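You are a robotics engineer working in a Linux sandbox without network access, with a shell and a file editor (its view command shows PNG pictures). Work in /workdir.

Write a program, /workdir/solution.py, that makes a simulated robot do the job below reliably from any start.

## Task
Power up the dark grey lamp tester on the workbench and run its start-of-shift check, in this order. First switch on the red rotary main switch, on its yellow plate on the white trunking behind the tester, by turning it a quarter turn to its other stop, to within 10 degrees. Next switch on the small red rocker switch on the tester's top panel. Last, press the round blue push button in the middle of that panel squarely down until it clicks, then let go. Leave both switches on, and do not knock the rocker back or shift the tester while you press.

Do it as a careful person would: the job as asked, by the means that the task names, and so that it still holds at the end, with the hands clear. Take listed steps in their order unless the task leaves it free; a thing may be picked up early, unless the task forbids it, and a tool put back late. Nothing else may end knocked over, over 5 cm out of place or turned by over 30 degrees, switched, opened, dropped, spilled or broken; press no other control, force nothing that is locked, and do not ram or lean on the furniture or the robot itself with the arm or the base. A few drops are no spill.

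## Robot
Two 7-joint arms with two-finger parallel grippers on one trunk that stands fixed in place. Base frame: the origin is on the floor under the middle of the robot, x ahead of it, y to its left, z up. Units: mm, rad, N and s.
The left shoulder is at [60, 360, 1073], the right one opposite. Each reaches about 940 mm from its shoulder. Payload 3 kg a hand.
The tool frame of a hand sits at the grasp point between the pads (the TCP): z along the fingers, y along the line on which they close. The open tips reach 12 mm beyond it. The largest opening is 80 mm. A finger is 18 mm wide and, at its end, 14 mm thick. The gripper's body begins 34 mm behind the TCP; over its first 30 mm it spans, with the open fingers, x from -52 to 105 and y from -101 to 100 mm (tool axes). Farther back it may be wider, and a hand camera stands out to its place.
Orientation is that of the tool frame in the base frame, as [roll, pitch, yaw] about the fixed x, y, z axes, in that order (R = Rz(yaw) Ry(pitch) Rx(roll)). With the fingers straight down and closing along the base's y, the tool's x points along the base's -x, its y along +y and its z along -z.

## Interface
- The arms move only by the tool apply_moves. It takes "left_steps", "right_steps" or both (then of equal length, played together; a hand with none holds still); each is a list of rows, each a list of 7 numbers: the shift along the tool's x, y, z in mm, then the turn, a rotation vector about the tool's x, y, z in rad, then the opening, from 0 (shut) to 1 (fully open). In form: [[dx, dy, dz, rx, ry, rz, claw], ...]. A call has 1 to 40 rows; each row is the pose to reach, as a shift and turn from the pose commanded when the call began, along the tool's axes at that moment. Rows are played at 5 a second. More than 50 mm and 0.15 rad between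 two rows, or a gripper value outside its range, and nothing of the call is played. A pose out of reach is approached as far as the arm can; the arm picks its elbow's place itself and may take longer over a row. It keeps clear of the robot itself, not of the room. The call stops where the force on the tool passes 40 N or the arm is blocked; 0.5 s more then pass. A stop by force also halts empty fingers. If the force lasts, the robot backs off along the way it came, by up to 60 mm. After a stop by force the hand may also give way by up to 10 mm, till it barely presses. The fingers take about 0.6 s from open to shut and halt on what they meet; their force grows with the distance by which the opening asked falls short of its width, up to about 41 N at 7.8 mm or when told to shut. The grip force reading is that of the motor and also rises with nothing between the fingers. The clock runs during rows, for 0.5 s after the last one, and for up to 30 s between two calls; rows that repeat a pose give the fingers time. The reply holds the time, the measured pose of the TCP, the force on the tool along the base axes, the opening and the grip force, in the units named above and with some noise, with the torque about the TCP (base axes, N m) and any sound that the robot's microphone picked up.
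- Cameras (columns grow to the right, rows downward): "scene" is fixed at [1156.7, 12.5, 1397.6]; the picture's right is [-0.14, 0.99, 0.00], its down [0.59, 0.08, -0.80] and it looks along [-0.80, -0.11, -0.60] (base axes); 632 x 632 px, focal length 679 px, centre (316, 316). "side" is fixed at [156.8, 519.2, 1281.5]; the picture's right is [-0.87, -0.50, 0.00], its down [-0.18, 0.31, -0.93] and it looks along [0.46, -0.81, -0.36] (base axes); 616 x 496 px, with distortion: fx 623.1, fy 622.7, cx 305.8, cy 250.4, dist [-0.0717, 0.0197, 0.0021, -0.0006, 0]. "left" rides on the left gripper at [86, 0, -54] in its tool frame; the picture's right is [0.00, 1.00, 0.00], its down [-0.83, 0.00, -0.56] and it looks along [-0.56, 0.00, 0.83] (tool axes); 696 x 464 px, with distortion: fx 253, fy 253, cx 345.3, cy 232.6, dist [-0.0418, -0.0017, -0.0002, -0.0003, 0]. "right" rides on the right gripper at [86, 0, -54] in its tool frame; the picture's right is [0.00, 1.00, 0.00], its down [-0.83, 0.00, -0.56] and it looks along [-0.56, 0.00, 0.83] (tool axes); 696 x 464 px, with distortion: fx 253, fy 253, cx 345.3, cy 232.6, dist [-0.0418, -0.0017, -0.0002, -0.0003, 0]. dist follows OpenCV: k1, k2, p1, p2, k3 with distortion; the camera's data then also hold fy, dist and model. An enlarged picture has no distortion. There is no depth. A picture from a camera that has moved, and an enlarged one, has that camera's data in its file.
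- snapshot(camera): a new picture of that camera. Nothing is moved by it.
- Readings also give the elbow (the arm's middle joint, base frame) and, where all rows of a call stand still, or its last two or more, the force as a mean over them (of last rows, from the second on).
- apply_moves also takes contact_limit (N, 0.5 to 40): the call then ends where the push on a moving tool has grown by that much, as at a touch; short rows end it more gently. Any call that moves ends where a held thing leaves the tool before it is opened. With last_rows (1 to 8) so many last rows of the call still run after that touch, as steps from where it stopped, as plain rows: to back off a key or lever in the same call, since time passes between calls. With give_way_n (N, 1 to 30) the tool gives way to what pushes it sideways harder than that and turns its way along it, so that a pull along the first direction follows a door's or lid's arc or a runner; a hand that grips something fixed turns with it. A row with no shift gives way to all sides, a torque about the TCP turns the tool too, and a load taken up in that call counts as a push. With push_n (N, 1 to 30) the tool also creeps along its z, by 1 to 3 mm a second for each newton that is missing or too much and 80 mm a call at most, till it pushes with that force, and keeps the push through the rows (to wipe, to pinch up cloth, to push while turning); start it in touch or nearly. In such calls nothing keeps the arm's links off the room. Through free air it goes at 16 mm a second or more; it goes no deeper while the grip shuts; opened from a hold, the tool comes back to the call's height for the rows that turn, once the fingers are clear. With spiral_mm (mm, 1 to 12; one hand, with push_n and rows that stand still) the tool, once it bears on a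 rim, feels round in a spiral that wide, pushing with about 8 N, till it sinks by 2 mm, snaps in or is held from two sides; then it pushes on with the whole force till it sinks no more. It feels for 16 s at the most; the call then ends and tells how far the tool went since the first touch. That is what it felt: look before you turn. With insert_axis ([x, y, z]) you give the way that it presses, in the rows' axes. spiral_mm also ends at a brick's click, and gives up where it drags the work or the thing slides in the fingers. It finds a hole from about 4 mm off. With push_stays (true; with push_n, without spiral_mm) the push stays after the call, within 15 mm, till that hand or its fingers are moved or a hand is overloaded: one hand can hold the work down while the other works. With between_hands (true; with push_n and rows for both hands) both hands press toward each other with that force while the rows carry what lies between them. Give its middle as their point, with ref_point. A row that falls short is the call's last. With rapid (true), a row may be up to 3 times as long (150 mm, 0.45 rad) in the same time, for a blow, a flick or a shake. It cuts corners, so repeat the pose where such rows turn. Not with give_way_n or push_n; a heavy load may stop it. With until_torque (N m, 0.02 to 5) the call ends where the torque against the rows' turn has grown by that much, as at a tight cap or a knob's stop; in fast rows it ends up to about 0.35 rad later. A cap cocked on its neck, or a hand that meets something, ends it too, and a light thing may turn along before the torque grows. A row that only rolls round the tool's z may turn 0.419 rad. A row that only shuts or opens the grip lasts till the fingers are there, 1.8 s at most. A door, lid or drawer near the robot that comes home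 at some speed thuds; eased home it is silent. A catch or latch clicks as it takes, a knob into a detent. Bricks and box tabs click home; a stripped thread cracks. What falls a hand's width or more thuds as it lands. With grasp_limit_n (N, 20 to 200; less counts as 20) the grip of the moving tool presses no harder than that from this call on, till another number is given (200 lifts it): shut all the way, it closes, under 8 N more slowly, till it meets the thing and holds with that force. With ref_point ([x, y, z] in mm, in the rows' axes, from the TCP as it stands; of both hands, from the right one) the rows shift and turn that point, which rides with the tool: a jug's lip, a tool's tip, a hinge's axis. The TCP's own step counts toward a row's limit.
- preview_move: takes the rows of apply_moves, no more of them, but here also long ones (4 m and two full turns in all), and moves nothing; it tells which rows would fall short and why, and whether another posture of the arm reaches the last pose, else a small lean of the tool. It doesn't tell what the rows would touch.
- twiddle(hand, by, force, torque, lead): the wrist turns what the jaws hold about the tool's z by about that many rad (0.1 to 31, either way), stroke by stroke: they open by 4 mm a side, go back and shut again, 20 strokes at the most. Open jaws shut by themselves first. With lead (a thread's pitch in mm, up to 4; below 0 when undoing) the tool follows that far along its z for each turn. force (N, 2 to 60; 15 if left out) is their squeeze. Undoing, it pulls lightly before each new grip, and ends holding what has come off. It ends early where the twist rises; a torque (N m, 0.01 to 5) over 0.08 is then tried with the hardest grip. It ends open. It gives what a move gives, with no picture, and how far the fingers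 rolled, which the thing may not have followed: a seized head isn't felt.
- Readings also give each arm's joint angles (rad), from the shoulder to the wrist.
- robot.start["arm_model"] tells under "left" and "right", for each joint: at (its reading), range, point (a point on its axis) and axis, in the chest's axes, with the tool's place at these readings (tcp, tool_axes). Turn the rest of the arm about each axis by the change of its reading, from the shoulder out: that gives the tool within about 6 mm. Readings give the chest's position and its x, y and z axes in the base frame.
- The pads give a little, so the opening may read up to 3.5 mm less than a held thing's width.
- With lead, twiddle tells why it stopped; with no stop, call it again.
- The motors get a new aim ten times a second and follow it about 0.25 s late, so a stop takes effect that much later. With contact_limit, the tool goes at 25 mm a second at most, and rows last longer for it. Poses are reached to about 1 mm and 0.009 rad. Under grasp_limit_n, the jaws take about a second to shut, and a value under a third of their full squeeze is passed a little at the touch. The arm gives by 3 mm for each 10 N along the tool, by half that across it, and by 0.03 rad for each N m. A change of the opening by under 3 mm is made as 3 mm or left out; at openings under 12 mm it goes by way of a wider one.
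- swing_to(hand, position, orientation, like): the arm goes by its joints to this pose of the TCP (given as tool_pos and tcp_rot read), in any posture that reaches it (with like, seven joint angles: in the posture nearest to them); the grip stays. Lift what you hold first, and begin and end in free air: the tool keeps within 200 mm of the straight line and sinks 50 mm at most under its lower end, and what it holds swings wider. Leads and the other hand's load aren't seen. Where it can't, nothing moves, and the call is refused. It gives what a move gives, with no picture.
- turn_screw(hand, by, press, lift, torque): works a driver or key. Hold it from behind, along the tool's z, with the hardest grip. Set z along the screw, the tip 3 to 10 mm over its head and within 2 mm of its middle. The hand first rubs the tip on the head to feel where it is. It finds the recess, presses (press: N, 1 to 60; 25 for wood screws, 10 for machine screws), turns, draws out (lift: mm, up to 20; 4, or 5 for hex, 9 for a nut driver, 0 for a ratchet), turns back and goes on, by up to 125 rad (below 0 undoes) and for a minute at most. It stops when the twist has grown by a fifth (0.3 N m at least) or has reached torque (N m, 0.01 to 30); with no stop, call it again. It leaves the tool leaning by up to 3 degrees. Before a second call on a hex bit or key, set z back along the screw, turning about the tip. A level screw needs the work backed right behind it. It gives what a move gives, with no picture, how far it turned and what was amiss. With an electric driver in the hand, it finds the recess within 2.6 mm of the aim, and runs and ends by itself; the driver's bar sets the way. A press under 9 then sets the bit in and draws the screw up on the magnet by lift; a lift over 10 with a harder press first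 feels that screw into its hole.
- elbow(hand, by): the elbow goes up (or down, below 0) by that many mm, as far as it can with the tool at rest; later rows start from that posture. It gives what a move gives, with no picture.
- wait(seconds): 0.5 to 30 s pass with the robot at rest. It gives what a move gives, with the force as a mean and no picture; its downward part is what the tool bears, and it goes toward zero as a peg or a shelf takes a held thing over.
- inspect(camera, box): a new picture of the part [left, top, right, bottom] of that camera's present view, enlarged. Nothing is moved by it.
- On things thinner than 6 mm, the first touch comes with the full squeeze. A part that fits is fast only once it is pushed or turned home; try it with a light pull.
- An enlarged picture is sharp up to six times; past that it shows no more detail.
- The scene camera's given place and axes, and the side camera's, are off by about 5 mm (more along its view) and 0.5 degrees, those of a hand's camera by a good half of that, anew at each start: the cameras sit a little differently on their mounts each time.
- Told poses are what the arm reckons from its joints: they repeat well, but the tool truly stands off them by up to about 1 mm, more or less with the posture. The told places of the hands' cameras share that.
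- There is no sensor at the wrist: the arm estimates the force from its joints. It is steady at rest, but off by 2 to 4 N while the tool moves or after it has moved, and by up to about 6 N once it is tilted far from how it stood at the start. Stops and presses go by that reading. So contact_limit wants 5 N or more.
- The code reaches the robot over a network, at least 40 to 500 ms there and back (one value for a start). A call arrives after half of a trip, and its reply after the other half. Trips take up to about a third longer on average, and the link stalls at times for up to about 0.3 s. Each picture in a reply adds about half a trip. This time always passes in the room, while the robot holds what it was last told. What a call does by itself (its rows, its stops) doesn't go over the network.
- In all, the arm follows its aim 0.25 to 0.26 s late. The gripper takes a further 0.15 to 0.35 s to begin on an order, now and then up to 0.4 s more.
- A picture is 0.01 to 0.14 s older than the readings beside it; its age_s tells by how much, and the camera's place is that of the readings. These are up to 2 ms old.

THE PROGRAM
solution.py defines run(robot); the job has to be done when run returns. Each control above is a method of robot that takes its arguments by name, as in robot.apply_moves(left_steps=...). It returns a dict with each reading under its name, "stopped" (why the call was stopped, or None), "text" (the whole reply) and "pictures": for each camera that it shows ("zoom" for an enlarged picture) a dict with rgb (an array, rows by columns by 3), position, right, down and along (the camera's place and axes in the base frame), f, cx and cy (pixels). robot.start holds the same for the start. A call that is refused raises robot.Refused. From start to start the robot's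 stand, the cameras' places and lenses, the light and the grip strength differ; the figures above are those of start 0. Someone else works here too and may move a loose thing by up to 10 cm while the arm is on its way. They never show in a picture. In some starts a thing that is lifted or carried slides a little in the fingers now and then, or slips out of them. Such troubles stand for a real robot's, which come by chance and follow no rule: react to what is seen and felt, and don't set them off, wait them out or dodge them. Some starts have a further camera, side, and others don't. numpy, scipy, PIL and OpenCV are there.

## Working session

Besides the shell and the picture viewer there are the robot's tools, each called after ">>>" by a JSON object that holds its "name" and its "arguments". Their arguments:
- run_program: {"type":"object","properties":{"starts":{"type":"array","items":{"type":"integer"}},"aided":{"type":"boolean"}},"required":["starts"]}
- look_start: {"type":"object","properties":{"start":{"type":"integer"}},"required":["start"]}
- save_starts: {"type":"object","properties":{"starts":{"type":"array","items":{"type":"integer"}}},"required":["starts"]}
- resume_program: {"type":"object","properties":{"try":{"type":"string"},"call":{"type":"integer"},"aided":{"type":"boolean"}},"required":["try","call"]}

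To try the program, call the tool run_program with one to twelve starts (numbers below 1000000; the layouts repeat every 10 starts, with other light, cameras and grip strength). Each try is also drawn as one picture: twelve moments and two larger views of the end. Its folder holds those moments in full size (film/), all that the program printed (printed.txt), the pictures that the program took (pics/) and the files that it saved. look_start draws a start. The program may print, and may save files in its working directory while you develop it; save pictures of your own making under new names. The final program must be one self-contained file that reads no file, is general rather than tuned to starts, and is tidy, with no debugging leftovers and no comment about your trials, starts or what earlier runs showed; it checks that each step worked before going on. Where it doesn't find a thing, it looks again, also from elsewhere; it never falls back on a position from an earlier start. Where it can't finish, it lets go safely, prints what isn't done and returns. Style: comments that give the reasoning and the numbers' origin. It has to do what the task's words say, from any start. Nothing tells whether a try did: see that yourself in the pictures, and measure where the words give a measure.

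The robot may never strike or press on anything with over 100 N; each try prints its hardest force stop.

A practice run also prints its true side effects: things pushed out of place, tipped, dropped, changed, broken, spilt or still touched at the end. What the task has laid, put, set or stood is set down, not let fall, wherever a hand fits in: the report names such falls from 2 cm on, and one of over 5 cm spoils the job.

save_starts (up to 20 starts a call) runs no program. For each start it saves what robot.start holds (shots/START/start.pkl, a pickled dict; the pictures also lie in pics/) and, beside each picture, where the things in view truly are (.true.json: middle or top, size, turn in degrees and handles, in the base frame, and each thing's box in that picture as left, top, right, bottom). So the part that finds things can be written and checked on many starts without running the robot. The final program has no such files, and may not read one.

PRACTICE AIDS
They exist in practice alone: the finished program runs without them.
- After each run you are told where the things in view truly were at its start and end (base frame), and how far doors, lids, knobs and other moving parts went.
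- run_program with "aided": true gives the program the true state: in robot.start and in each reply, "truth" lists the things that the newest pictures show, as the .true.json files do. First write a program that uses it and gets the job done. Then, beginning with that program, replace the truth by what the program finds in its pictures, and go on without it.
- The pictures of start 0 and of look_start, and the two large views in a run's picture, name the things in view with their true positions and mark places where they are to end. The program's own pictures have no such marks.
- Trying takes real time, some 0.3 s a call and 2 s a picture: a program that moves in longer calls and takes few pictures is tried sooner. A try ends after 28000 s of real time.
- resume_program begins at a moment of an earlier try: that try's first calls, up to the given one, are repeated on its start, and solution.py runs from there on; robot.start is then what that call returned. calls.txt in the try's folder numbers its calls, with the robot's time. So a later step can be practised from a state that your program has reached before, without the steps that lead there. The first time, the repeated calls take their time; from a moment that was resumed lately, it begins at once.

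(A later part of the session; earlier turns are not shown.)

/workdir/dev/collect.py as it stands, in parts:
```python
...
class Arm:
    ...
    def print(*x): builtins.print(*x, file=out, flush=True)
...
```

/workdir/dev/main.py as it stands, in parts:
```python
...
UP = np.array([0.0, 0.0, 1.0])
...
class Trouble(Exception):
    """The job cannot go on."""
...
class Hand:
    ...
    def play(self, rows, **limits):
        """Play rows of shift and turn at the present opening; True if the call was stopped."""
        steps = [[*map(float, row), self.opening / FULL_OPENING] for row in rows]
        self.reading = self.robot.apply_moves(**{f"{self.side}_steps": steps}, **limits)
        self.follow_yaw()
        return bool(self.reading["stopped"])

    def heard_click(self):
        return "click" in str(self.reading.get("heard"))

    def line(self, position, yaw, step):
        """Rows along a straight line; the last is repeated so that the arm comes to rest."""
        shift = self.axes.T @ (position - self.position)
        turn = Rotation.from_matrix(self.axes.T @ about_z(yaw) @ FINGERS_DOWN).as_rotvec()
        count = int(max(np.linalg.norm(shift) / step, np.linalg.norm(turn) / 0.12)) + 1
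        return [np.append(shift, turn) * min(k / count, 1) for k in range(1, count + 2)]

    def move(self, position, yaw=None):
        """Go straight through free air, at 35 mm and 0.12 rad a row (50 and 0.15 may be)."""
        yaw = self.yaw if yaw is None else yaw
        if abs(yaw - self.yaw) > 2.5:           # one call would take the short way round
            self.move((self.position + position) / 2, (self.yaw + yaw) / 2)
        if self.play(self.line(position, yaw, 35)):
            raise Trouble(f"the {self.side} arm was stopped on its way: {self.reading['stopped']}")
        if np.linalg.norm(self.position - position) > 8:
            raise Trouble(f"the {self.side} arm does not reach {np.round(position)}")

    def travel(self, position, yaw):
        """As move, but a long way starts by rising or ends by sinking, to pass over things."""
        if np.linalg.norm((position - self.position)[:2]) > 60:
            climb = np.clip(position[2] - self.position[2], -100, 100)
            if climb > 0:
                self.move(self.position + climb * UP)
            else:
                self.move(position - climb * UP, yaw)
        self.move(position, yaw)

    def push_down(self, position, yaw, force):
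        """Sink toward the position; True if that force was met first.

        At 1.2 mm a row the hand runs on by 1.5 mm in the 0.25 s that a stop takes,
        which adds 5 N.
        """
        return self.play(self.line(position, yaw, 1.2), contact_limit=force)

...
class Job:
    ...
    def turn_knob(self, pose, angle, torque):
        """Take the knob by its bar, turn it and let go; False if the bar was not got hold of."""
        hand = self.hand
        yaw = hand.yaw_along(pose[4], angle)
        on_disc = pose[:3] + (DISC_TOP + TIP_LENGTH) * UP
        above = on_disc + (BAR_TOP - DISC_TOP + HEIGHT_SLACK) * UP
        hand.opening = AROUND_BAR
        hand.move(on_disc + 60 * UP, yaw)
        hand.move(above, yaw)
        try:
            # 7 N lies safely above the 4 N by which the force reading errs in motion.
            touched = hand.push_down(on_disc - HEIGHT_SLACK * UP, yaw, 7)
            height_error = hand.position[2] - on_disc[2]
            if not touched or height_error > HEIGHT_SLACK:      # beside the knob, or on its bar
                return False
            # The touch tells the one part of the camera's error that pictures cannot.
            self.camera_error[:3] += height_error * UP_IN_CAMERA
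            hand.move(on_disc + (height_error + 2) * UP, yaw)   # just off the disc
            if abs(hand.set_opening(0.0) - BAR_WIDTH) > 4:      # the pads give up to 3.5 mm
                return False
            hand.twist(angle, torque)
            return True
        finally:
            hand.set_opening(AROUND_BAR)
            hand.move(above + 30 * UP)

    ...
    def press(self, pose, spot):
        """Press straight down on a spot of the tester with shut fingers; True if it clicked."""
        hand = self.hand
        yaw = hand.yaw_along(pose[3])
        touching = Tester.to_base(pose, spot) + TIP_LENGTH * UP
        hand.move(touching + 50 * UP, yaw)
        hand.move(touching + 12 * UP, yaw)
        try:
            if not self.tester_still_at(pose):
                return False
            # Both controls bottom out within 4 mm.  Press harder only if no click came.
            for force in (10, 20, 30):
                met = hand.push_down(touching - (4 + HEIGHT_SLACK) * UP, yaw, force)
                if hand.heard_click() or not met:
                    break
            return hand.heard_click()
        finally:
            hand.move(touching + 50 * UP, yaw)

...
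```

```bash
cd /workdir/runs; cat 009_start0/log.txt | cut -c1-330; for s in 1 2; do echo; grep -E "limit|torque|pose" 009_start$s/log.txt | cut -c1-330; done
```

```text
1 r 3 [32.08, -39.51, -0.02, 0.0, -0.0, 0.0, 1.0] {} -> 1.7 [449.6, -400.1, 1134.2] [180.0, 0.0, 179.9] F [-1.7, -0.6, -1.5] M [0.15, -0.28, -0.19] op 80.1 None None
2 l 10 [-224.21, -149.3, 154.87, -0.0, -0.0, -1.05, 1.0] {} -> 4.5 [742.6, 21.1, 955.3] [179.8, 0.0, -119.9] F [1.0, 0.7, 0.2] M [-0.14, 0.09, -0.07] op 80.1 None None
3 l 4 [0.55, 0.16, 99.91, 0.0, -0.0, 0.0, 1.0] {} -> 5.9 [741.4, 20.9, 855.5] [-179.7, -0.1, -120.0] F [2.4, 0.7, -2.7] M [-0.17, 0.33, -0.11] op 80.1 None None
4 inspect {'camera': 'left', 'box': [210, 143, 480, 323]}
5 l 19 [-1.59, 0.85, 1.86, -0.01, 0.0, 2.09, 1.0] {} -> 10.7 [741.2, 23.1, 853.4] [179.9, 0.0, 120.0] F [1.6, 0.8, 0.1] M [-0.2, 0.23, -0.04] op 80.1 None None
6 inspect {'camera': 'left', 'box': [210, 143, 480, 323]}
7 l 10 [2.07, -1.76, -0.73, 0.0, 0.0, -1.05, 1.0] {} -> 13.6 [739.2, 23.6, 854.0] [179.8, -0.1, -179.9] F [1.8, -0.1, -1.5] M [-0.12, 0.2, 0.01] op 80.1 None None
8 inspect {'camera': 'left', 'box': [210, 143, 480, 323]}
   pose MainSwitch [740.4  24.  775. ] [-0.2 -0. ] cam [1.313, 0.92, -0.485, -0.003, 0.002, 0.0]
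9 l 2 [-1.17, 0.39, 0.49, 0.0, -0.0, 0.0, 0.28] {} -> 15.5 [740.2, 24.0, 853.7] [179.8, 0.0, 180.0] F [1.1, 0.4, -0.5] M [-0.15, 0.13, -0.02] op 21.8 None None
10 l 2 [-0.16, -0.13, 34.69, 0.0, 0.0, -0.0, 0.28] {} -> 16.7 [740.4, 23.8, 819.0] [-179.7, 0.1, -180.0] F [1.1, -0.4, -1.2] M [0.0, 0.2, 0.09] op 21.8 None None
11 l 31 [0.11, 0.39, 35.49, -0.01, 0.0, 0.0, 0.28] {'contact_limit': 7} -> 22.9 [740.4, 23.5, 790.6] [180.0, 0.0, 179.7] F [0.9, -1.4, 0.4] M [-0.11, 0.14, 0.08] op 21.8 None stopped in row 28 (left hand): the force on the tool changed by as much as was asked; the commanded pose now lies on the row's line, as far along as the to
12 l 2 [0.04, 0.49, -2.0, -0.0, -0.0, -0.0, 0.28] {} -> 23.9 [740.4, 24.7, 792.8] [180.0, 0.0, 179.7] F [2.0, -1.4, -0.6] M [-0.11, 0.24, -0.01] op 21.8 None None
13 l 5 [0.0, 0.0, 0.0, 0.0, 0.0, 0.0, 0.0] {} -> 25.9 [740.2, 24.6, 792.7] [-180.0, 0.0, -180.0] F [3.6, -0.9, 0.4] M [-0.12, 0.84, -0.21] op 8.1 None None
14 l 36 [0.0, 0.0, 0.0, 0.0, 0.0, 1.61, 0.0] {'until_torque': 0.6} -> 33.7 [741.0, 25.4, 792.5] [180.0, -0.3, 89.9] F [2.3, -0.6, -1.0] M [0.07, 0.26, 0.09] op 8.1 click stopped in row 36 (left hand): the torque grew by the amount asked; the commanded pose is now the measured one
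15 l 5 [0.0, 0.0, 0.0, 0.0, 0.0, 0.0, 0.28] {} -> 35.8 [741.0, 25.4, 792.5] [180.0, -0.3, 89.9] F [2.4, -2.3, -1.2] M [0.09, 0.32, -0.05] op 22.1 None None
16 l 3 [-1.13, -0.66, -56.52, -0.0, -0.01, -0.0, 0.28] {} -> 37.0 [739.8, 23.8, 849.8] [179.9, -0.3, 89.9] F [1.7, -0.1, -0.6] M [-0.11, 0.2, -0.11] op 22.1 None None
17 l 8 [0.22, 0.57, -5.21, 0.0, -0.0, -0.79, 0.28] {} -> 39.3 [740.2, 24.4, 854.3] [-179.9, 0.3, 135.1] F [1.0, -0.5, -0.2] M [-0.13, 0.16, 0.04] op 22.1 None None
18 inspect {'camera': 'left', 'box': [210, 143, 480, 323]}
19 l 8 [-0.39, -0.1, 2.13, -0.0, 0.0, -0.78, 0.28] {} -> 41.8 [740.9, 23.1, 851.7] [179.9, -0.1, -179.8] F [3.7, 0.8, -0.8] M [-0.17, 0.37, 0.03] op 22.1 None None
20 inspect {'camera': 'left', 'box': [210, 143, 480, 323]}
   pose MainSwitch [740.3  24.2 772.3] [-0.1 89.6] cam [1.313, -0.711, 1.933, -0.003, 0.002, 0.0]
21 l 3 [0.09, 0.07, -44.5, 0.0, -0.0, 0.0, 0.0] {} -> 43.3 [740.8, 23.6, 896.9] [179.9, -0.1, -179.9] F [2.2, -0.7, -1.5] M [-0.12, 0.33, -0.01] op 0.0 None None
22 l 8 [176.18, -155.15, 0.8, 0.0, -0.0, 0.79, 0.0] {} -> 45.6 [564.4, -131.5, 896.0] [-179.9, 0.3, 134.7] F [1.7, -0.4, -1.8] M [-0.17, 0.18, -0.05] op 0.0 None None
23 inspect {'camera': 'left', 'box': [210, 143, 480, 323]}
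24 l 8 [2.45, 2.06, -6.09, -0.0, 0.0, -0.79, 0.0] {} -> 48.1 [564.2, -128.1, 902.5] [179.9, 0.0, -179.8] F [2.6, -1.5, -1.9] M [0.02, 0.33, 0.01] op 0.0 None None
25 inspect {'camera': 'left', 'box': [210, 143, 480, 323]}
   pose Tester [ 564.3 -128.6  821.5] [-0.2 -7.4] cam [1.313, -0.711, 1.933, -0.003, 0.002, 0.0]
26 l 2 [-10.44, -23.1, 22.53, 0.0, -0.0, 0.01, 0.0] {} -> 49.5 [574.9, -151.0, 879.8] [179.9, -0.1, 179.6] F [2.0, -0.7, -1.1] M [-0.03, 0.2, 0.07] op 0.0 None None
27 l 3 [0.1, -0.19, 37.86, 0.0, -0.0, -0.0, 0.0] {} -> 50.7 [574.3, -151.1, 842.2] [179.9, -0.1, 179.7] F [1.3, -0.8, -0.1] M [-0.09, 0.11, 0.09] op 0.0 None None
28 inspect {'camera': 'left', 'box': [150, 103, 540, 363]}
29 l 23 [-0.47, -0.07, 26.26, 0.0, -0.0, -0.0, 0.0] {'contact_limit': 10} -> 55.3 [575.7, -150.9, 827.5] [179.9, -0.1, -179.8] F [2.1, -2.3, -0.1] M [0.14, 0.22, 0.02] op 0.0 click stopped in row 19 (left hand): the force on the tool changed by as much as was asked; the commanded pose now lies on the row's line, as far along as 
30 l 3 [1.09, -0.14, -52.44, 0.0, -0.0, 0.01, 0.0] {} -> 56.6 [574.1, -151.1, 880.4] [-179.7, 0.5, 179.7] F [2.2, 0.0, -1.6] M [-0.08, 0.3, -0.06] op 0.0 None None
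31 l 8 [9.75, 22.33, -21.28, -0.0, 0.01, 0.78, 0.0] {} -> 58.8 [563.8, -128.6, 901.2] [-179.9, -0.2, 135.1] F [2.2, -1.5, -1.3] M [-0.11, 0.25, 0.07] op 0.0 None None
32 inspect {'camera': 'left', 'box': [210, 143, 480, 323]}
33 l 8 [-0.13, 0.27, -0.65, 0.0, -0.0, -0.78, 0.0] {} -> 61.4 [564.4, -128.3, 902.3] [179.9, 0.0, -180.0] F [1.1, -0.3, -1.4] M [-0.04, 0.21, 0.13] op 0.0 None None
34 inspect {'camera': 'left', 'box': [210, 143, 480, 323]}
   pose Tester [ 564.  -128.5  821.9] [-0.2 12.3] cam [1.313, -0.711, 1.933, -0.003, 0.002, 0.0]
35 l 2 [-1.69, 22.28, 18.46, 0.0, -0.0, 0.0, 0.0] {} -> 62.8 [566.4, -106.2, 883.1] [-180.0, 0.0, 179.9] F [1.2, -1.6, 0.1] M [0.01, 0.2, 0.07] op 0.0 None None
36 l 3 [0.32, 0.23, 37.23, -0.0, 0.0, 0.0, 0.0] {} -> 64.0 [565.2, -106.2, 846.2] [179.9, 0.0, 179.9] F [1.2, 0.4, -0.8] M [-0.13, 0.15, -0.02] op 0.0 None None
37 inspect {'camera': 'left', 'box': [150, 103, 540, 363]}
38 l 23 [-0.88, 0.17, 26.33, 0.0, -0.0, 0.0, 0.0] {'contact_limit': 10} -> 68.6 [566.0, -106.1, 830.7] [179.9, 0.0, 179.9] F [2.6, -0.2, 2.2] M [0.04, 0.38, -0.08] op 0.0 click stopped in row 19 (left hand): the force on the tool changed by as much as was asked; the commanded pose now lies on the row's line, as far along as the 
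39 l 3 [-0.08, 0.19, -53.17, 0.0, -0.0, 0.0, 0.0] {} -> 69.9 [565.8, -105.3, 882.2] [-179.6, 0.0, 179.4] F [2.7, 0.0, -0.9] M [-0.17, 0.26, -0.09] op 0.0 None None
40 l 8 [1.54, -23.33, -19.52, -0.01, 0.0, 0.77, 0.0] {} -> 72.1 [564.7, -129.1, 901.2] [180.0, -0.1, 135.1] F [2.5, 1.1, -1.6] M [-0.16, 0.27, 0.05] op 0.0 None None
41 inspect {'camera': 'left', 'box': [210, 143, 480, 323]}
42 l 8 [0.9, -0.04, -0.25, 0.0, -0.0, -0.78, 0.0] {} -> 74.7 [564.1, -127.9, 901.6] [-179.9, 0.0, 180.0] F [1.3, -1.2, -0.8] M [0.03, 0.11, 0.0] op 0.0 None None
43 inspect {'camera': 'left', 'box': [210, 143, 480, 323]}
   pose Tester [ 563.9 -128.4  821.8] [-0.2 12.4] cam [1.313, -0.711, 1.933, -0.003, 0.002, 0.0]
44 l 3 [0.0, -0.06, -40.0, -0.0, 0.0, 0.0, 0.0] {} -> 76.2 [563.8, -128.5, 941.9] [179.7, 0.1, 179.9] F [2.8, -1.3, 0.0] M [0.03, 0.31, -0.01] op 0.0 None None
45 l 4 [-0.2, 0.56, -100.0, 0.01, 0.0, -0.0, 0.0] {} -> 77.7 [563.6, -127.5, 1042.3] [-179.8, 0.2, 179.9] F [1.0, -0.4, -1.0] M [-0.1, 0.24, -0.06] op 0.0 None None
46 l 10 [45.9, 297.78, -69.15, -0.0, 0.0, -0.0, 0.0] {} -> 80.3 [517.8, 170.3, 1110.8] [179.9, -0.1, 179.9] F [1.7, 0.3, -0.9] M [-0.1, 0.14, 0.05] op 0.0 None None

   pose MainSwitch [741.2 124.6 774.2] [0.2 0.2] cam [-0.897, -0.693, -2.227, -0.001, -0.001, -0.0]
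11 l 31 [-0.49, -0.13, 35.31, 0.0, 0.0, 0.0, 0.28] {'contact_limit': 7} -> 23.5 [741.7, 124.5, 790.8] [-180.0, -0.2, -179.8] F [-0.1, -0.3, 0.9] M [0.13, -0.06, 0.0] op 22.3 None stopped in row 27 (left hand): the force on the tool changed by as much as was asked; the commanded pose now lies on the row's line, as far along as th
14 l 36 [0.0, 0.0, 0.0, 0.0, 0.0, 1.61, 0.0] {'until_torque': 0.6} -> 35.2 [741.1, 124.9, 792.6] [-180.0, 0.0, 90.0] F [-1.0, 0.6, 0.2] M [-0.19, -0.14, 0.07] op 7.9 click stopped in row 36 (left hand): the torque grew by the amount asked; the commanded pose is now the measured one
   pose MainSwitch [741.1 124.5 772.2] [ 0.3 90.1] cam [-0.897, -1.751, -0.658, -0.001, -0.001, -0.0]
   pose Tester [565.1 -27.8 821.6] [ 0.3 -8.2] cam [-0.897, -1.751, -0.658, -0.001, -0.001, -0.0]
29 l 23 [-0.67, 0.51, 25.78, -0.0, -0.0, 0.0, 0.0] {'contact_limit': 10} -> 56.5 [577.1, -50.3, 827.7] [-179.9, -0.1, -179.6] F [-1.4, 0.2, 0.6] M [-0.05, -0.1, 0.01] op 0.0 click stopped in row 19 (left hand): the force on the tool changed by as much as was asked; the commanded pose now lies on the row's line, as far along as t
   pose Tester [565.  -27.9 821.6] [ 0.3 11.1] cam [-0.897, -1.751, -0.658, -0.001, -0.001, -0.0]
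38 l 23 [0.05, 0.38, 25.8, -0.0, -0.0, 0.01, 0.0] {'contact_limit': 10} -> 70.1 [567.3, -5.3, 830.6] [-179.9, -0.1, -179.9] F [-0.8, -0.2, 3.5] M [0.14, 0.01, 0.04] op 0.0 click stopped in row 21 (left hand): the force on the tool changed by as much as was asked; the commanded pose now lies on the row's line, as far along as the
   pose Tester [565.  -27.8 821.7] [ 0.3 11.5] cam [-0.897, -1.751, -0.658, -0.001, -0.001, -0.0]

   pose MainSwitch [740.   74.6 768.5] [-0.2 -0.1] cam [1.022, 0.278, -1.02, -0.002, 0.001, 0.0]
11 l 31 [-0.94, -0.28, 35.49, 0.0, -0.01, 0.01, 0.28] {'contact_limit': 7} -> 21.8 [740.2, 73.9, 790.5] [179.9, -0.3, -179.8] F [1.3, 1.3, -1.2] M [-0.17, 0.09, 0.14] op 22.1 None stopped in row 23 (left hand): the force on the tool changed by as much as was asked; the commanded pose now lies on the row's line, as far along as t
14 l 36 [0.0, 0.0, 0.0, 0.0, 0.0, 1.61, 0.0] {'until_torque': 0.6} -> 32.6 [740.6, 75.7, 792.2] [-180.0, 0.0, 89.9] F [2.2, 1.0, -0.2] M [-0.23, 0.04, 0.18] op 8.0 click stopped in row 36 (left hand): the torque grew by the amount asked; the commanded pose is now the measured one
   pose MainSwitch [739.9  74.5 772.2] [-0.3 89.5] cam [1.022, 2.237, -3.923, -0.002, 0.001, 0.0]
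   pose Tester [564.4 -77.8 820.9] [-0.3 -8.8] cam [1.022, 2.237, -3.923, -0.002, 0.001, 0.0]
29 l 24 [-0.66, 0.3, 26.41, -0.0, -0.0, -0.0, 0.0] {'contact_limit': 10} -> 53.6 [576.0, -100.4, 827.1] [-180.0, -0.1, 179.6] F [-0.8, 0.1, -2.1] M [-0.04, -0.17, 0.06] op 0.0 click stopped in row 20 (left hand): the force on the tool changed by as much as was asked; the commanded pose now lies on the row's line, as far along as
   pose Tester [564.2 -77.9 821.2] [-0.3 11.4] cam [1.022, 2.237, -3.923, -0.002, 0.001, 0.0]
38 l 23 [0.5, -0.16, 26.14, 0.0, 0.0, -0.0, 0.0] {'contact_limit': 10} -> 66.4 [566.5, -55.8, 829.8] [179.9, 0.1, -179.9] F [-0.3, 0.3, 0.1] M [0.02, -0.09, 0.11] op 0.0 click stopped in row 18 (left hand): the force on the tool changed by as much as was asked; the commanded pose now lies on the row's line, as far along as the t
   pose Tester [564.3 -78.  820.8] [-0.3 11. ] cam [1.022, 2.237, -3.923, -0.002, 0.001, 0.0]
```

```bash
cd /workdir/runs; ls; grep -n -i "button" 005_start*/printed.txt 2>/dev/null | head; sed -n '/button/,+12p' ../dev/collect.py | head -70; cat 00[1-4]*/printed.txt | grep -i -E "button|click" | head -40 | cut -c1-260
```

```text
002_start0
003_start0
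004_start1
004_start2
004_start3
004_start4
004_start5
004_start6
004_start7
004_start8
005_start6
006_start1
006_start14
006_start2
006_start3
006_start4
006_start5
006_start7
006_start9
008_start0
009_start0
009_start1
009_start2
        print(tag, r['clock'], r['left_tool_pos'], r['left_tcp_rot'][2], 'F',r['left_force'],'Mz',r['left_moment'][2], r['left_opening'], bool(r['stopped']), r.get('heard'), 'click' in r['text'], [T.get(n,{}).get('now') for n in ('red main switch','tester switch','blue test button')])
    def look(tag, P, half, yaw):
        a.go(P, Rz(np.radians(yaw))@DOWN)
        z = robot.inspect(camera='left', box=[int(345-1.5*half), int(232-half), int(345+1.5*half), int(232+half)])
        t=z['truth']; T.update({x['name']: x for x in (t['things'] if isinstance(t, dict) else t)})
        log.append(dict(tag=tag, yaw=yaw, pic=z['pictures']['zoom'], p=a.p, R=a.R, truth={k:T[k] for k in ('red main switch','tester switch','blue test button','lamp tester')}))
    b.go([450,-420,b.p[2]]); a.last=b.last
    K = np.array(T['red main switch']['pivot'])
    a.go(K+[0,0,250], DOWN, claw=0.28)
    for yaw in (60,-60,0): look('knob_off', K+[0,0,85], 65, yaw)
    a.go(K+[0,0,26], DOWN); a.go(K+[0,0,10], DOWN, step=1.5, contact_limit=6); show('disc')
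    a.go(a.p+[0,0,2], DOWN); a.claw=0; a.rows([[0,0,0,0,0,0,0]]*5); show('grip')
    for k in range(2):
    def SB(): return np.array(T['tester switch']['pivot']), np.array(T['blue test button']['handles'][0])
    a.claw=0
    for yaw in (60,-60,0):
        S,B=SB(); look('tester_off', (S+B)/2+[0,0,72], 80, yaw)
    S,B=SB()
    P = S+[12.5,0,12+5]
    a.go(P+[0,0,10], DOWN); a.go(P+[0,0,2], DOWN); show('over rocker')
    for k in range(1,14):
        a.rows([[0,0,1,0,0,0,0]]*2); show('r%d'%k)
        if a.F[2]>22 or 'click' in a.last['text']: break
    a.go(a.p+[0,0,50])
    for yaw in (-60,0):
        S,B=SB(); look('tester_on', (S+B)/2+[0,0,72], 80, yaw)
    a.go(B+[0,0,12+12], DOWN); a.go(B+[0,0,12+2], DOWN); show('over button')
    for k in range(1,9):
        a.rows([[0,0,1,0,0,0,0]]*2); show('b%d'%k)
        if a.F[2]>22: break
    a.go(a.p+[0,0,80])
    pickle.dump(log, open('log.pkl','wb'))
['red main switch', 'tester switch', 'blue test button', 'black screw', 'blue parts tray', 'yellow parts tray', 'driver start lever', 'electric screwdriver', 'lamp tester', 'tester cord']
turn9 36.9 [741.0, 24.4, 791.9] 1.564 F [1.9, -3.5, -1.3] M [-0.15, 0.17, 0.67] 8.1 41.0 None ['heard: click'] [90.0, -12.0, -0.0]
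r21 74.7 [576.1, -150.0, 827.6] -3.141 F [2.8, 0.4, 6.1] M [-0.05, 0.13, 0.11] 0.0 32.0 None ['heard: click'] [90.0, 12.0, -0.0]
over button 85.7 [566.8, -105.0, 836.4] 3.141 F [2.4, 0.5, -0.2] M [-0.15, 0.29, 0.0] 0.0 31.6 None [] [90.0, 12.0, -0.0]
b13 101.9 [566.7, -105.0, 830.8] 3.141 F [1.3, 0.6, 2.6] M [-0.16, 0.25, 0.02] 0.0 31.8 None ['heard: click'] [90.0, 12.0, 2.4]
    log.append(dict(tag=tag, yaw=yaw, pic=z['pictures']['zoom'], p=a.p, R=a.R, truth={k:T[k] for k in ('red main switch','tester switch','blue test button','lamp tester')}))
    log.append(dict(tag=tag, yaw=yaw, pic=z['pictures']['zoom'], p=a.p, R=a.R, truth={k:T[k] for k in ('red main switch','tester switch','blue test button','lamp tester')}))
    log.append(dict(tag=tag, yaw=yaw, pic=z['pictures']['zoom'], p=a.p, R=a.R, truth={k:T[k] for k in ('red main switch','tester switch','blue test button','lamp tester')}))
    log.append(dict(tag=tag, yaw=yaw, pic=z['pictures']['zoom'], p=a.p, R=a.R, truth={k:T[k] for k in ('red main switch','tester switch','blue test button','lamp tester')}))
    log.append(dict(tag=tag, yaw=yaw, pic=z['pictures']['zoom'], p=a.p, R=a.R, truth={k:T[k] for k in ('red main switch','tester switch','blue test button','lamp tester')}))
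    log.append(dict(tag=tag, yaw=yaw, pic=z['pictures']['zoom'], p=a.p, R=a.R, truth={k:T[k] for k in ('red main switch','tester switch','blue test button','lamp tester')}))
    log.append(dict(tag=tag, yaw=yaw, pic=z['pictures']['zoom'], p=a.p, R=a.R, truth={k:T[k] for k in ('red main switch','tester switch','blue test button','lamp tester')}))
    log.append(dict(tag=tag, yaw=yaw, pic=z['pictures']['zoom'], p=a.p, R=a.R, truth={k:T[k] for k in ('red main switch','tester switch','blue test button','lamp tester')}))
```

```bash
cd /workdir/runs/009_start0/pics; ls *.png; python3 -c "
from PIL import Image
import glob
f=sorted(glob.glob('*zoom.png'))
ims=[Image.open(x) for x in f]
print([i.size for i in ims])
W=Image.new('RGB',(1500,1000))
for k,i in enumerate([5,7,10,12][:4]):
    W.paste(ims[i].resize((750,500)),((k%2)*750,(k//2)*500))
W.save('/tmp/v.png')
"
```

```text
000_left.png
000_right.png
000_scene.png
000_side.png
005_zoom.png
007_zoom.png
010_zoom.png
023_zoom.png
025_zoom.png
029_zoom.png
031_zoom.png
035_zoom.png
040_zoom.png
042_zoom.png
046_zoom.png
051_zoom.png
054_zoom.png
[(696, 460), (696, 460), (696, 460), (696, 460), (696, 460), (696, 460), (696, 460), (696, 460), (696, 460), (696, 460), (696, 460), (696, 460), (696, 460)]
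```

View /tmp/v.png

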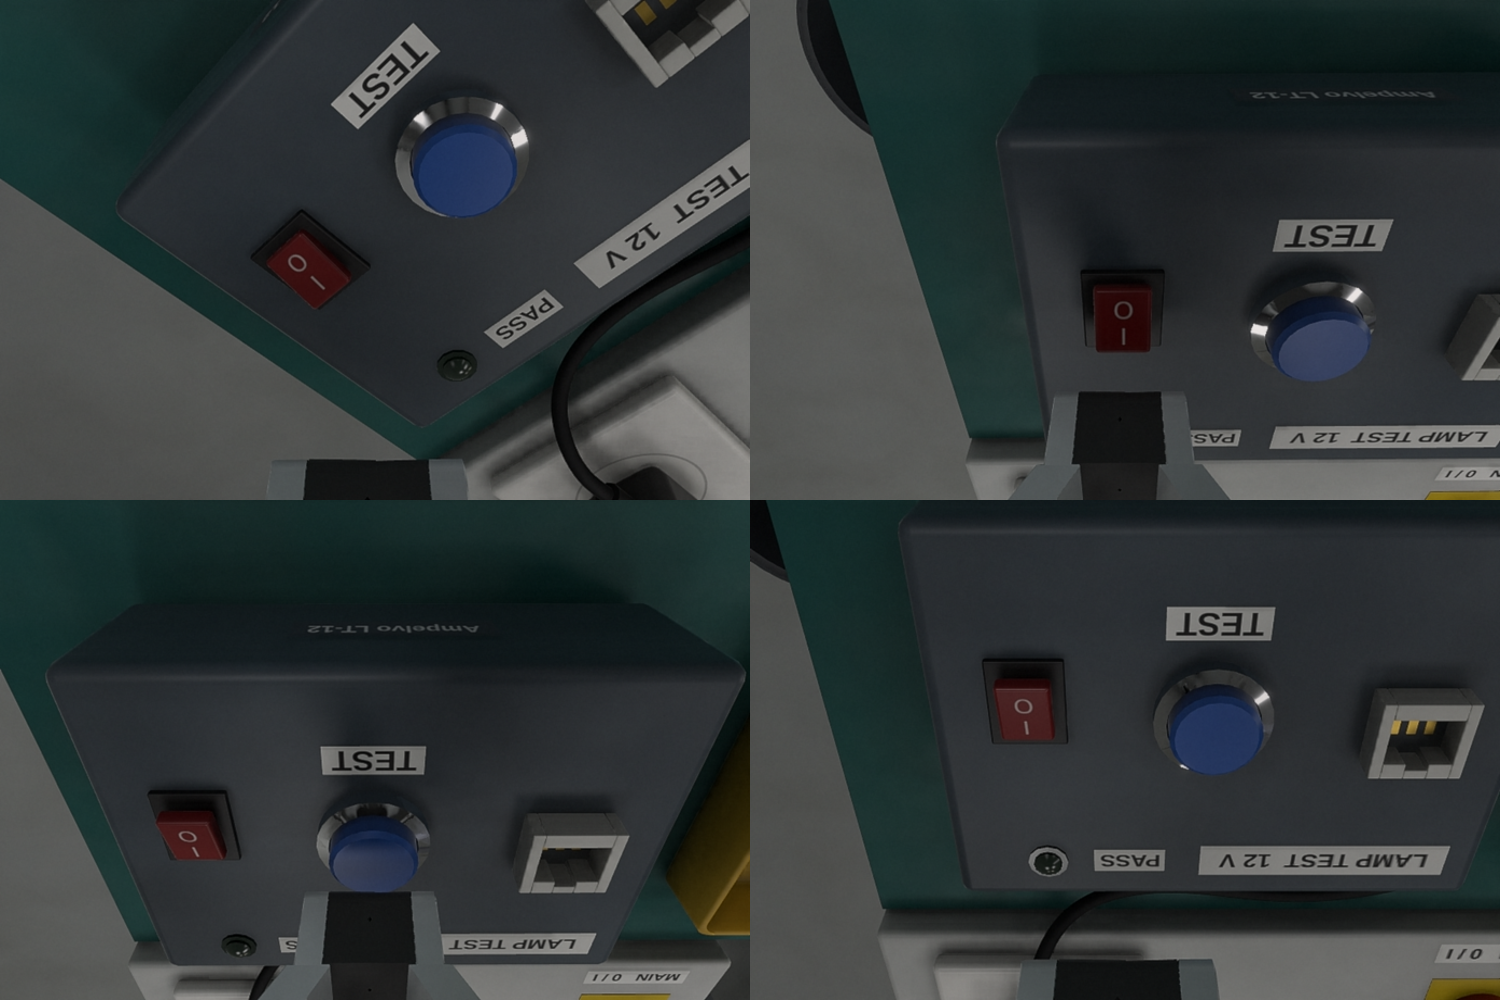

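```bash
cd /workdir/runs; for d in 005_start6 006_start1 006_start14 006_start3; do echo $d; grep -E "^b[0-9]|over button" $d/printed.txt | cut -c1-200; done; grep -E "^b[0-9]" 003_start0/printed.txt 002_start0/printed.txt| cut -c1-220
```

```text
005_start6
006_start1
006_start14
006_start3
003_start0/printed.txt:b1 87.0 [566.8, -105.0, 836.4] 3.141 F [2.6, 0.5, -0.3] M [-0.14, 0.31, -0.01] 0.0 31.8 None [] [90.0, 12.0, -0.0]
003_start0/printed.txt:b2 88.2 [566.9, -104.9, 835.1] 3.141 F [0.9, -0.2, -0.4] M [-0.07, 0.16, -0.02] 0.0 31.7 None [] [90.0, 12.0, -0.0]
003_start0/printed.txt:b3 89.5 [566.9, -104.9, 835.1] 3.141 F [0.9, -0.2, -0.4] M [-0.06, 0.15, -0.02] 0.0 31.7 None [] [90.0, 12.0, -0.0]
003_start0/printed.txt:b4 90.7 [566.9, -104.9, 834.3] 3.141 F [0.6, -0.8, -0.7] M [-0.02, 0.12, -0.02] 0.0 31.2 None [] [90.0, 12.0, -0.0]
003_start0/printed.txt:b5 92.0 [566.9, -104.9, 834.3] 3.141 F [0.7, -1.0, -0.7] M [0.01, 0.14, 0.0] 0.0 31.8 None [] [90.0, 12.0, -0.0]
003_start0/printed.txt:b6 93.2 [566.8, -104.8, 833.2] 3.141 F [1.3, 0.3, -0.8] M [-0.14, 0.21, 0.0] 0.0 32.1 None [] [90.0, 12.0, -0.0]
003_start0/printed.txt:b7 94.4 [566.7, -104.8, 833.2] 3.141 F [1.5, 0.5, -0.9] M [-0.15, 0.23, 0.0] 0.0 31.7 None [] [90.0, 12.0, -0.0]
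003_start0/printed.txt:b8 95.7 [566.8, -104.9, 832.9] 3.141 F [1.4, 0.0, 1.2] M [-0.11, 0.24, 0.01] 0.0 31.5 None [] [90.0, 12.0, 0.3]
003_start0/printed.txt:b9 96.9 [566.8, -104.9, 832.8] 3.141 F [1.7, -0.1, 1.4] M [-0.12, 0.24, -0.02] 0.0 32.1 None [] [90.0, 12.0, 0.4]
003_start0/printed.txt:b10 98.2 [566.9, -104.9, 832.4] 3.141 F [1.4, 0.1, 1.5] M [-0.1, 0.21, -0.01] 0.0 31.3 None [] [90.0, 12.0, 0.8]
003_start0/printed.txt:b11 99.4 [566.9, -104.9, 831.9] 3.141 F [1.4, 0.1, 2.0] M [-0.11, 0.23, -0.03] 0.0 31.7 None [] [90.0, 12.0, 1.3]
003_start0/printed.txt:b12 100.6 [566.8, -105.1, 831.8] 3.141 F [1.4, 0.3, 1.9] M [-0.12, 0.21, -0.01] 0.0 31.9 None [] [90.0, 12.0, 1.5]
003_start0/printed.txt:b13 101.9 [566.7, -105.0, 830.8] 3.141 F [1.3, 0.6, 2.6] M [-0.16, 0.25, 0.02] 0.0 31.8 None ['heard: click'] [90.0, 12.0, 2.4]
003_start0/printed.txt:b14 103.1 [566.7, -105.0, 830.8] 3.141 F [1.3, 0.7, 2.7] M [-0.15, 0.23, -0.01] 0.0 31.7 None [] [90.0, 12.0, 2.4]
003_start0/printed.txt:b15 104.3 [566.8, -105.1, 830.2] 3.141 F [0.2, 0.5, 3.4] M [-0.12, 0.15, 0.0] 0.0 32.1 None [] [90.0, 12.0, 3.0]
003_start0/printed.txt:b16 105.6 [566.8, -105.1, 830.2] 3.141 F [0.2, 0.6, 3.5] M [-0.16, 0.14, -0.01] 0.0 31.6 None [] [90.0, 12.0, 2.9]
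003_start0/printed.txt:b17 106.8 [566.8, -105.1, 829.8] 3.141 F [0.6, 1.1, 3.3] M [-0.16, 0.21, 0.01] 0.0 31.5 None [] [90.0, 12.0, 3.4]
003_start0/printed.txt:b18 108.1 [566.7, -104.9, 829.4] 3.141 F [0.4, 1.1, 3.5] M [-0.16, 0.21, 0.02] 0.0 32.2 None [] [90.0, 12.0, 3.6]
003_start0/printed.txt:b19 109.3 [566.7, -104.9, 829.2] 3.141 F [0.4, 1.2, 3.7] M [-0.17, 0.23, 0.01] 0.0 31.7 None [] [90.0, 12.0, 3.8]
003_start0/printed.txt:b20 110.5 [566.7, -104.9, 829.0] 3.141 F [-0.6, 1.3, 5.3] M [-0.11, 0.21, 0.0] 0.0 31.9 None [] [90.0, 12.0, 4.0]
003_start0/printed.txt:b21 111.8 [566.7, -104.9, 829.0] 3.141 F [-0.6, 1.3, 5.4] M [-0.11, 0.21, 0.0] 0.0 32.0 None [] [90.0, 12.0, 4.0]
003_start0/printed.txt:b22 113.0 [566.7, -104.9, 829.0] 3.141 F [-1.3, 2.1, 7.6] M [-0.09, 0.22, 0.0] 0.0 31.6 None [] [90.0, 12.0, 4.0]
003_start0/printed.txt:b23 114.2 [566.7, -104.9, 829.0] 3.141 F [-1.3, 2.0, 7.5] M [-0.09, 0.21, 0.02] 0.0 31.7 None [] [90.0, 12.0, 4.0]
003_start0/printed.txt:b24 115.5 [566.7, -104.9, 829.0] 3.141 F [-1.9, 2.9, 9.3] M [-0.1, 0.26, -0.01] 0.0 31.5 None [] [90.0, 12.0, 4.0]
003_start0/printed.txt:b25 116.7 [566.7, -104.9, 829.0] 3.141 F [-2.0, 2.9, 9.4] M [-0.11, 0.23, 0.02] 0.0 32.1 None [] [90.0, 12.0, 4.0]
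003_start0/printed.txt:b26 118.0 [566.7, -104.9, 828.9] 3.141 F [-2.7, 3.6, 11.2] M [-0.09, 0.25, 0.0] 0.0 32.4 None [] [90.0, 12.0, 4.0]
003_start0/printed.txt:b27 119.2 [566.7, -104.9, 828.9] 3.141 F [-2.6, 3.6, 11.4] M [-0.09, 0.26, 0.0] 0.0 31.5 None [] [90.0, 12.0, 4.0]
003_start0/printed.txt:b28 120.4 [566.7, -104.9, 828.9] 3.141 F [-3.4, 4.2, 13.1] M [-0.06, 0.26, 0.02] 0.0 31.7 None [] [90.0, 12.0, 4.0]
003_start0/printed.txt:b29 121.7 [566.7, -104.9, 828.9] 3.141 F [-3.2, 4.2, 13.2] M [-0.08, 0.27, 0.01] 0.0 31.6 None [] [90.0, 12.0, 4.0]
```

```bash
cd /workdir; sed -i 's/for force in (10, 20, 30):/for force in (18, 26, 34):/' dev/main.py; cat dev/main.py dev/tail_log.py > solution.py; grep -h -E "^(b|r)[0-9]" runs/00[56]*/printed.txt | head -5;  head -c 600 runs/006_start1/printed.txt
```

```text
(no output)
```

>>> {"name": "run_program", "arguments": {"starts": [3,4,5]}}

```text
start 3: the program ran to its end; ended at 93 s after 46 calls; force stops 0; side effects: none; picture: runs/010_start3/film.png
truly, at the start (base frame, mm): red main switch middle [741.0, 25.0, 781.0], turned to 0.0 degrees (shut 0.0, open 90.0); tester switch middle [563.0, -150.0, 814.0], turned to -12.0 degrees (shut -12.0, open 12.0); blue test button middle [567.0, -105.0, 816.0], slid to -0.0 (shut 0.0, open 4.0); blue parts tray middle [585.0, 165.0, 774.0], turned -90.0 degrees; black screw middle [580.0, 152.0, 766.0], turned -33.0 degrees; black screw middle [580.0, 180.0, 766.0], turned -142.0 degrees; yellow parts tray middle [585.0, 65.0, 774.0], turned -90.0 degrees; black screw middle [550.0, 180.0, 766.0], turned 0.0 degrees; water bottle middle [955.0, 316.0, 1200.0], turned -128.0 degrees; tester plug middle [742.0, -160.0, 785.0], turned -90.0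 degrees; lamp tester middle [575.0, -100.0, 789.0], turned -90.0 degrees; tester cord middle [669.0, -79.0, 772.0]; driver start lever middle [647.0, 508.0, 927.0], turned to -0.0 degrees (shut 0.0, open 4.0)
truly, at the end (base frame, mm): red main switch middle [741.0, 25.0, 781.0], turned to 90.0 degrees (shut 0.0, open 90.0); tester switch middle [563.0, -150.0, 814.0], turned to 12.0 degrees (shut -12.0, open 12.0); blue test button middle [567.0, -105.0, 816.0], slid to -0.0 (shut 0.0, open 4.0); blue parts tray middle [585.0, 165.0, 774.0], turned -90.0 degrees; black screw middle [580.0, 152.0, 766.0], turned -33.0 degrees; yellow parts tray middle [585.0, 65.0, 774.0], turned -90.0 degrees; black screw middle [580.0, 180.0, 766.0], turned -142.0 degrees; black screw middle [550.0, 180.0, 766.0], turned 0.0 degrees; lamp tester middle [575.0, -100.0, 789.0], turned -90.0 degrees; tester cord middle [669.0, -79.0, 772.0]; driver start lever middle [647.0, 508.0, 927.0], turned to -0.0 degrees (shut 0.0, open 4.0)
truly, parts that move: red main switch turns from 0 (shut) to 90 (open) degrees: 0 at the start, 0 to 90 on the way, 90 at the end; tester switch turns from -12 (shut) to 12 (open) degrees: -12 at the start, -12 to 12 on the way, 12 at the end; blue test button slides from 0 (shut) to 4 (open) mm: -0 at the start, -0 to 2.5 on the way, -0 at the end; driver start lever turns from 0 (shut) to 4 (open) degrees: -0 at the start, -0 to -0 on the way, -0 at the end; feeder switch turns from -12 (shut) to 12 (open) degrees: -12 at the start, -12 to -12 on the way, -12 at the end; feeder speed knob turns from 0 (shut) to 180 (open) degrees: 0 at the start, 0 to 0 on the way, 0 at the end
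Main switch on: turned by 90 degrees.
Rocker on, test button clicked and let go; the tester stands 0.4 mm from where it stood before that.

start 4: the program ran to its end; ended at 92 s after 46 calls; force stops 0; side effects: none; picture: runs/010_start4/film.png
truly, at the start (base frame, mm): red main switch middle [741.0, 125.0, 781.0], turned to 0.0 degrees (shut 0.0, open 90.0); tester switch middle [563.0, -50.0, 814.0], turned to -12.0 degrees (shut -12.0, open 12.0); blue test button middle [567.0, -5.0, 816.0], slid to -0.0 (shut 0.0, open 4.0); blue parts tray middle [585.0, 265.0, 774.0], turned -90.0 degrees; black screw middle [580.0, 252.0, 766.0], turned -33.0 degrees; black screw middle [610.0, 280.0, 766.0], turned 75.0 degrees; black screw middle [610.0, 252.0, 766.0], turned -176.0 degrees; black screw middle [550.0, 252.0, 766.0], turned 109.0 degrees; yellow parts tray middle [585.0, 165.0, 774.0], turned -90.0 degrees; lamp tester middle [575.0, 0.0, 789.0], turned -90.0 degrees; tester plug middle [742.0, -60.0, 785.0], turned -90.0 degrees; driver start lever middle [647.0, 607.0, 927.0], turned to -0.0 degrees (shut 0.0, open 4.0); electric screwdriver middle [633.0, 620.0, 944.0], turned -95.0 degrees; tester cord middle [669.0, 21.0, 772.0]; water bottle middle [955.0, 416.0, 1200.0], turned -128.0 degrees; screwdriver cord middle [823.0, 483.0, 801.0]
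truly, at the end (base frame, mm): red main switch middle [741.0, 125.0, 781.0], turned to 90.0 degrees (shut 0.0, open 90.0); tester switch middle [563.0, -50.0, 814.0], turned to 12.0 degrees (shut -12.0, open 12.0); blue test button middle [567.0, -5.0, 816.0], slid to -0.0 (shut 0.0, open 4.0); blue parts tray middle [585.0, 265.0, 774.0], turned -90.0 degrees; black screw middle [580.0, 252.0, 766.0], turned -33.0 degrees; black screw middle [610.0, 280.0, 766.0], turned 75.0 degrees; black screw middle [610.0, 252.0, 766.0], turned -176.0 degrees; black screw middle [550.0, 252.0, 766.0], turned 109.0 degrees; yellow parts tray middle [585.0, 165.0, 774.0], turned -90.0 degrees; driver start lever middle [647.0, 607.0, 927.0], turned to -0.0 degrees (shut 0.0, open 4.0); electric screwdriver middle [633.0, 620.0, 944.0], turned -95.0 degrees; water bottle middle [955.0, 416.0, 1200.0], turned -128.0 degrees; lamp tester middle [575.0, 0.0, 789.0], turned -90.0 degrees; tester cord middle [669.0, 21.0, 772.0]; screwdriver cord middle [823.0, 483.0, 801.0]; torque ring middle [632.0, 618.0, 834.0], turned to 90.0 degrees (shut 0.0, open 180.0)
truly, parts that move: red main switch turns from 0 (shut) to 90 (open) degrees: 0 at the start, 0 to 90 on the way, 90 at the end; tester switch turns from -12 (shut) to 12 (open) degrees: -12 at the start, -12 to 12 on the way, 12 at the end; blue test button slides from 0 (shut) to 4 (open) mm: -0 at the start, -0 to 3 on the way, -0 at the end; driver start lever turns from 0 (shut) to 4 (open) degrees: -0 at the start, -0 to -0 on the way, -0 at the end; torque ring turns from 0 (shut) to 180 (open) degrees: 90 at the start, 90 to 90 on the way, 90 at the end; feeder switch turns from -12 (shut) to 12 (open) degrees: -12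 at the start, -12 to -12 on the way, -12 at the end; feeder speed knob turns from 0 (shut) to 180 (open) degrees: 0 at the start, 0 to 0 on the way, 0 at the end
Main switch on: turned by 90 degrees.
Rocker on, test button clicked and let go; the tester stands 0.2 mm from where it stood before that.

start 5: the program ran to its end; ended at 91 s after 46 calls; force stops 0; side effects: none; picture: runs/010_start5/film.png
truly, at the start (base frame, mm): red main switch middle [741.0, 75.0, 781.0], turned to 0.0 degrees (shut 0.0, open 90.0); tester switch middle [563.0, -100.0, 814.0], turned to -12.0 degrees (shut -12.0, open 12.0); blue test button middle [567.0, -55.0, 816.0], slid to -0.0 (shut 0.0, open 4.0); blue parts tray middle [585.0, 215.0, 774.0], turned -90.0 degrees; yellow parts tray middle [585.0, 115.0, 774.0], turned -90.0 degrees; lamp tester middle [575.0, -50.0, 789.0], turned -90.0 degrees; tester plug middle [742.0, -110.0, 785.0], turned -90.0 degrees; driver start lever middle [647.0, 558.0, 927.0], turned to -0.0 degrees (shut 0.0, open 4.0); tester cord middle [669.0, -29.0, 772.0]; electric screwdriver middle [633.0, 570.0, 944.0], turned -95.0 degrees
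truly, at the end (base frame, mm): red main switch middle [741.0, 75.0, 781.0], turned to 90.0 degrees (shut 0.0, open 90.0); tester switch middle [563.0, -100.0, 814.0], turned to 12.0 degrees (shut -12.0, open 12.0); blue test button middle [567.0, -55.0, 816.0], slid to -0.0 (shut 0.0, open 4.0); blue parts tray middle [585.0, 215.0, 774.0], turned -90.0 degrees; yellow parts tray middle [585.0, 115.0, 774.0], turned -90.0 degrees; lamp tester middle [575.0, -50.0, 789.0], turned -90.0 degrees; driver start lever middle [647.0, 558.0, 927.0], turned to -0.0 degrees (shut 0.0, open 4.0); tester cord middle [669.0, -29.0, 772.0]; electric screwdriver middle [633.0, 570.0, 944.0], turned -95.0 degrees
truly, parts that move: red main switch turns from 0 (shut) to 90 (open) degrees: 0 at the start, 0 to 90 on the way, 90 at the end; tester switch turns from -12 (shut) to 12 (open) degrees: -12 at the start, -12 to 12 on the way, 12 at the end; blue test button slides from 0 (shut) to 4 (open) mm: -0 at the start, -0 to 3.5 on the way, -0 at the end; driver start lever turns from 0 (shut) to 4 (open) degrees: -0 at the start, -0 to -0 on the way, -0 at the end; feeder switch turns from -12 (shut) to 12 (open) degrees: -12 at the start, -12 to -12 on the way, -12 at the end; feeder speed knob turns from 0 (shut) to 180 (open) degrees: 0 at the start, 0 to 0 on the way, 0 at the end
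Main switch on: turned by 90 degrees.
Rocker on, test button clicked and let go; the tester stands 0.3 mm from where it stood before that.
```

```bash
cd /workdir/runs; for s in 3 4 5; do echo; grep -E "limit|torque" 010_start$s/log.txt | cut -c1-600; done
```

```text
11 l 31 [-0.27, 0.03, 35.5, 0.0, 0.0, -0.0, 0.28] {'contact_limit': 7} -> 25.0 [741.9, 24.7, 790.6] [179.9, 0.0, 179.7] F [-1.5, -2.7, 1.6] M [0.11, -0.25, -0.04] op 21.8 None stopped in row 25 (left hand): the force on the tool changed by as much as was asked; the commanded pose now lies on the row's line, as far along as the tool got
14 l 36 [0.0, 0.0, 0.0, 0.0, 0.0, 1.61, 0.0] {'until_torque': 0.6} -> 36.9 [741.2, 25.5, 792.5] [-179.9, 0.0, 90.0] F [1.4, 0.8, 0.1] M [0.0, 0.08, 0.24] op 8.2 click stopped in row 36 (left hand): the torque grew by the amount asked; the commanded pose is now the measured one
29 l 24 [-0.15, 0.66, 26.94, 0.0, -0.0, -0.01, 0.0] {'contact_limit': 18} -> 63.2 [576.0, -150.4, 827.5] [-179.8, -0.2, 179.6] F [1.3, -2.5, 1.4] M [0.27, 0.03, -0.06] op 0.0 click stopped in row 23 (left hand): the force on the tool changed by as much as was asked; the commanded pose now lies on the row's line, as far along as the tool got
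38 l 23 [-0.43, 0.09, 25.82, -0.0, -0.0, 0.0, 0.0] {'contact_limit': 18} -> 79.3 [567.5, -105.4, 830.5] [-180.0, 0.2, 179.5] F [-0.7, 0.2, 4.1] M [-0.06, -0.07, -0.04] op 0.0 click stopped in row 21 (left hand): the force on the tool changed by as much as was asked; the commanded pose now lies on the row's line, as far along as the tool got

11 l 31 [-0.24, -0.27, 35.14, 0.0, -0.01, 0.0, 0.28] {'contact_limit': 7} -> 24.9 [741.6, 125.5, 790.3] [179.9, -0.1, 179.8] F [-1.4, 0.3, -0.6] M [0.02, -0.49, -0.11] op 22.1 None stopped in row 22 (left hand): the force on the tool changed by as much as was asked; the commanded pose now lies on the row's line, as far along as the tool got
14 l 36 [0.0, 0.0, 0.0, 0.0, 0.0, 1.61, 0.0] {'until_torque': 0.6} -> 36.6 [741.0, 124.9, 792.6] [-180.0, 0.2, 90.0] F [-0.5, -0.5, 0.9] M [0.09, -0.35, 0.18] op 7.9 click stopped in row 35 (left hand): the torque grew by the amount asked; the commanded pose is now the measured one
29 l 24 [0.2, 0.98, 26.61, -0.0, -0.0, -0.0, 0.0] {'contact_limit': 18} -> 62.7 [576.6, -49.6, 827.0] [-179.9, -0.2, 179.8] F [0.2, 0.0, 1.5] M [0.11, -0.44, 0.05] op 0.0 click stopped in row 23 (left hand): the force on the tool changed by as much as was asked; the commanded pose now lies on the row's line, as far along as the tool got
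38 l 23 [0.15, 0.01, 25.86, 0.0, 0.0, -0.0, 0.0] {'contact_limit': 18} -> 78.7 [567.9, -4.3, 829.7] [-179.7, -0.1, -180.0] F [-0.7, -0.2, 2.9] M [0.21, -0.36, 0.06] op 0.0 click stopped in row 21 (left hand): the force on the tool changed by as much as was asked; the commanded pose now lies on the row's line, as far along as the tool got

11 l 31 [0.1, 0.31, 35.82, 0.0, 0.0, -0.0, 0.28] {'contact_limit': 7} -> 24.5 [740.5, 73.4, 790.2] [180.0, 0.1, -179.5] F [-0.9, -1.3, 2.3] M [0.26, -0.05, -0.05] op 21.9 None stopped in row 24 (left hand): the force on the tool changed by as much as was asked; the commanded pose now lies on the row's line, as far along as the tool got
14 l 36 [0.0, 0.0, 0.0, 0.0, 0.0, 1.61, 0.0] {'until_torque': 0.6} -> 35.9 [740.5, 74.3, 793.2] [-179.9, -0.3, 90.0] F [-3.0, 2.5, 4.3] M [0.14, 0.15, 0.56] op 8.1 click None
29 l 24 [-0.4, 0.43, 26.47, 0.0, 0.0, -0.0, 0.0] {'contact_limit': 18} -> 61.7 [575.4, -101.1, 827.2] [180.0, -0.1, -179.5] F [0.0, -0.1, 4.4] M [0.11, 0.04, 0.09] op 0.0 click stopped in row 22 (left hand): the force on the tool changed by as much as was asked; the commanded pose now lies on the row's line, as far along as the tool got
38 l 24 [0.36, -0.22, 26.55, -0.0, 0.0, 0.01, 0.0] {'contact_limit': 18} -> 77.4 [566.7, -55.8, 829.1] [179.9, -0.1, -179.5] F [-0.2, 1.2, 3.7] M [0.03, 0.06, 0.05] op 0.0 click stopped in row 22 (left hand): the force on the tool changed by as much as was asked; the commanded pose now lies on the row's line, as far along as the tool got
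```

```bash
cd /workdir; python3 - <<'EOF'
p='dev/main.py'
s=open(p).read()
old=s[s.index("            # Both controls bottom out within 4 mm."):s.index("        finally:\n            hand.move(touching + 50 * UP, yaw)")]
new='''            # Both controls bottom out within 4 mm; 5 mm more make a push of 10 to 15 N.
            # If no click comes, 3 mm more add 10 N each time.
            target = touching - 9 * UP
            for _ in range(3):
                too_hard = hand.push_down(target, yaw, 25)
                if hand.heard_click() or too_hard:
                    break
                target = hand.position - 3 * UP
            return hand.heard_click()
'''
s=s.replace(old,new)
old=s[s.index("        if self.play(self.line(position, yaw, 35)):"):s.index("    def travel(self")]
new='''        # Rows count from the commanded pose, so coming out of a push it takes a second go.
        for tolerance in (3, 8):
            if self.play(self.line(position, yaw, 35)):
                raise Trouble(f"the {self.side} arm was stopped: {self.reading['stopped']}")
            if np.linalg.norm(self.position - position) < tolerance:
                return
        raise Trouble(f"the {self.side} arm does not reach {np.round(position)}")

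'''
s=s.replace(old,new)
open(p,'w').write(s)
EOF
cat dev/main.py dev/tail_log.py > solution.py
```

```text
(no output)
```

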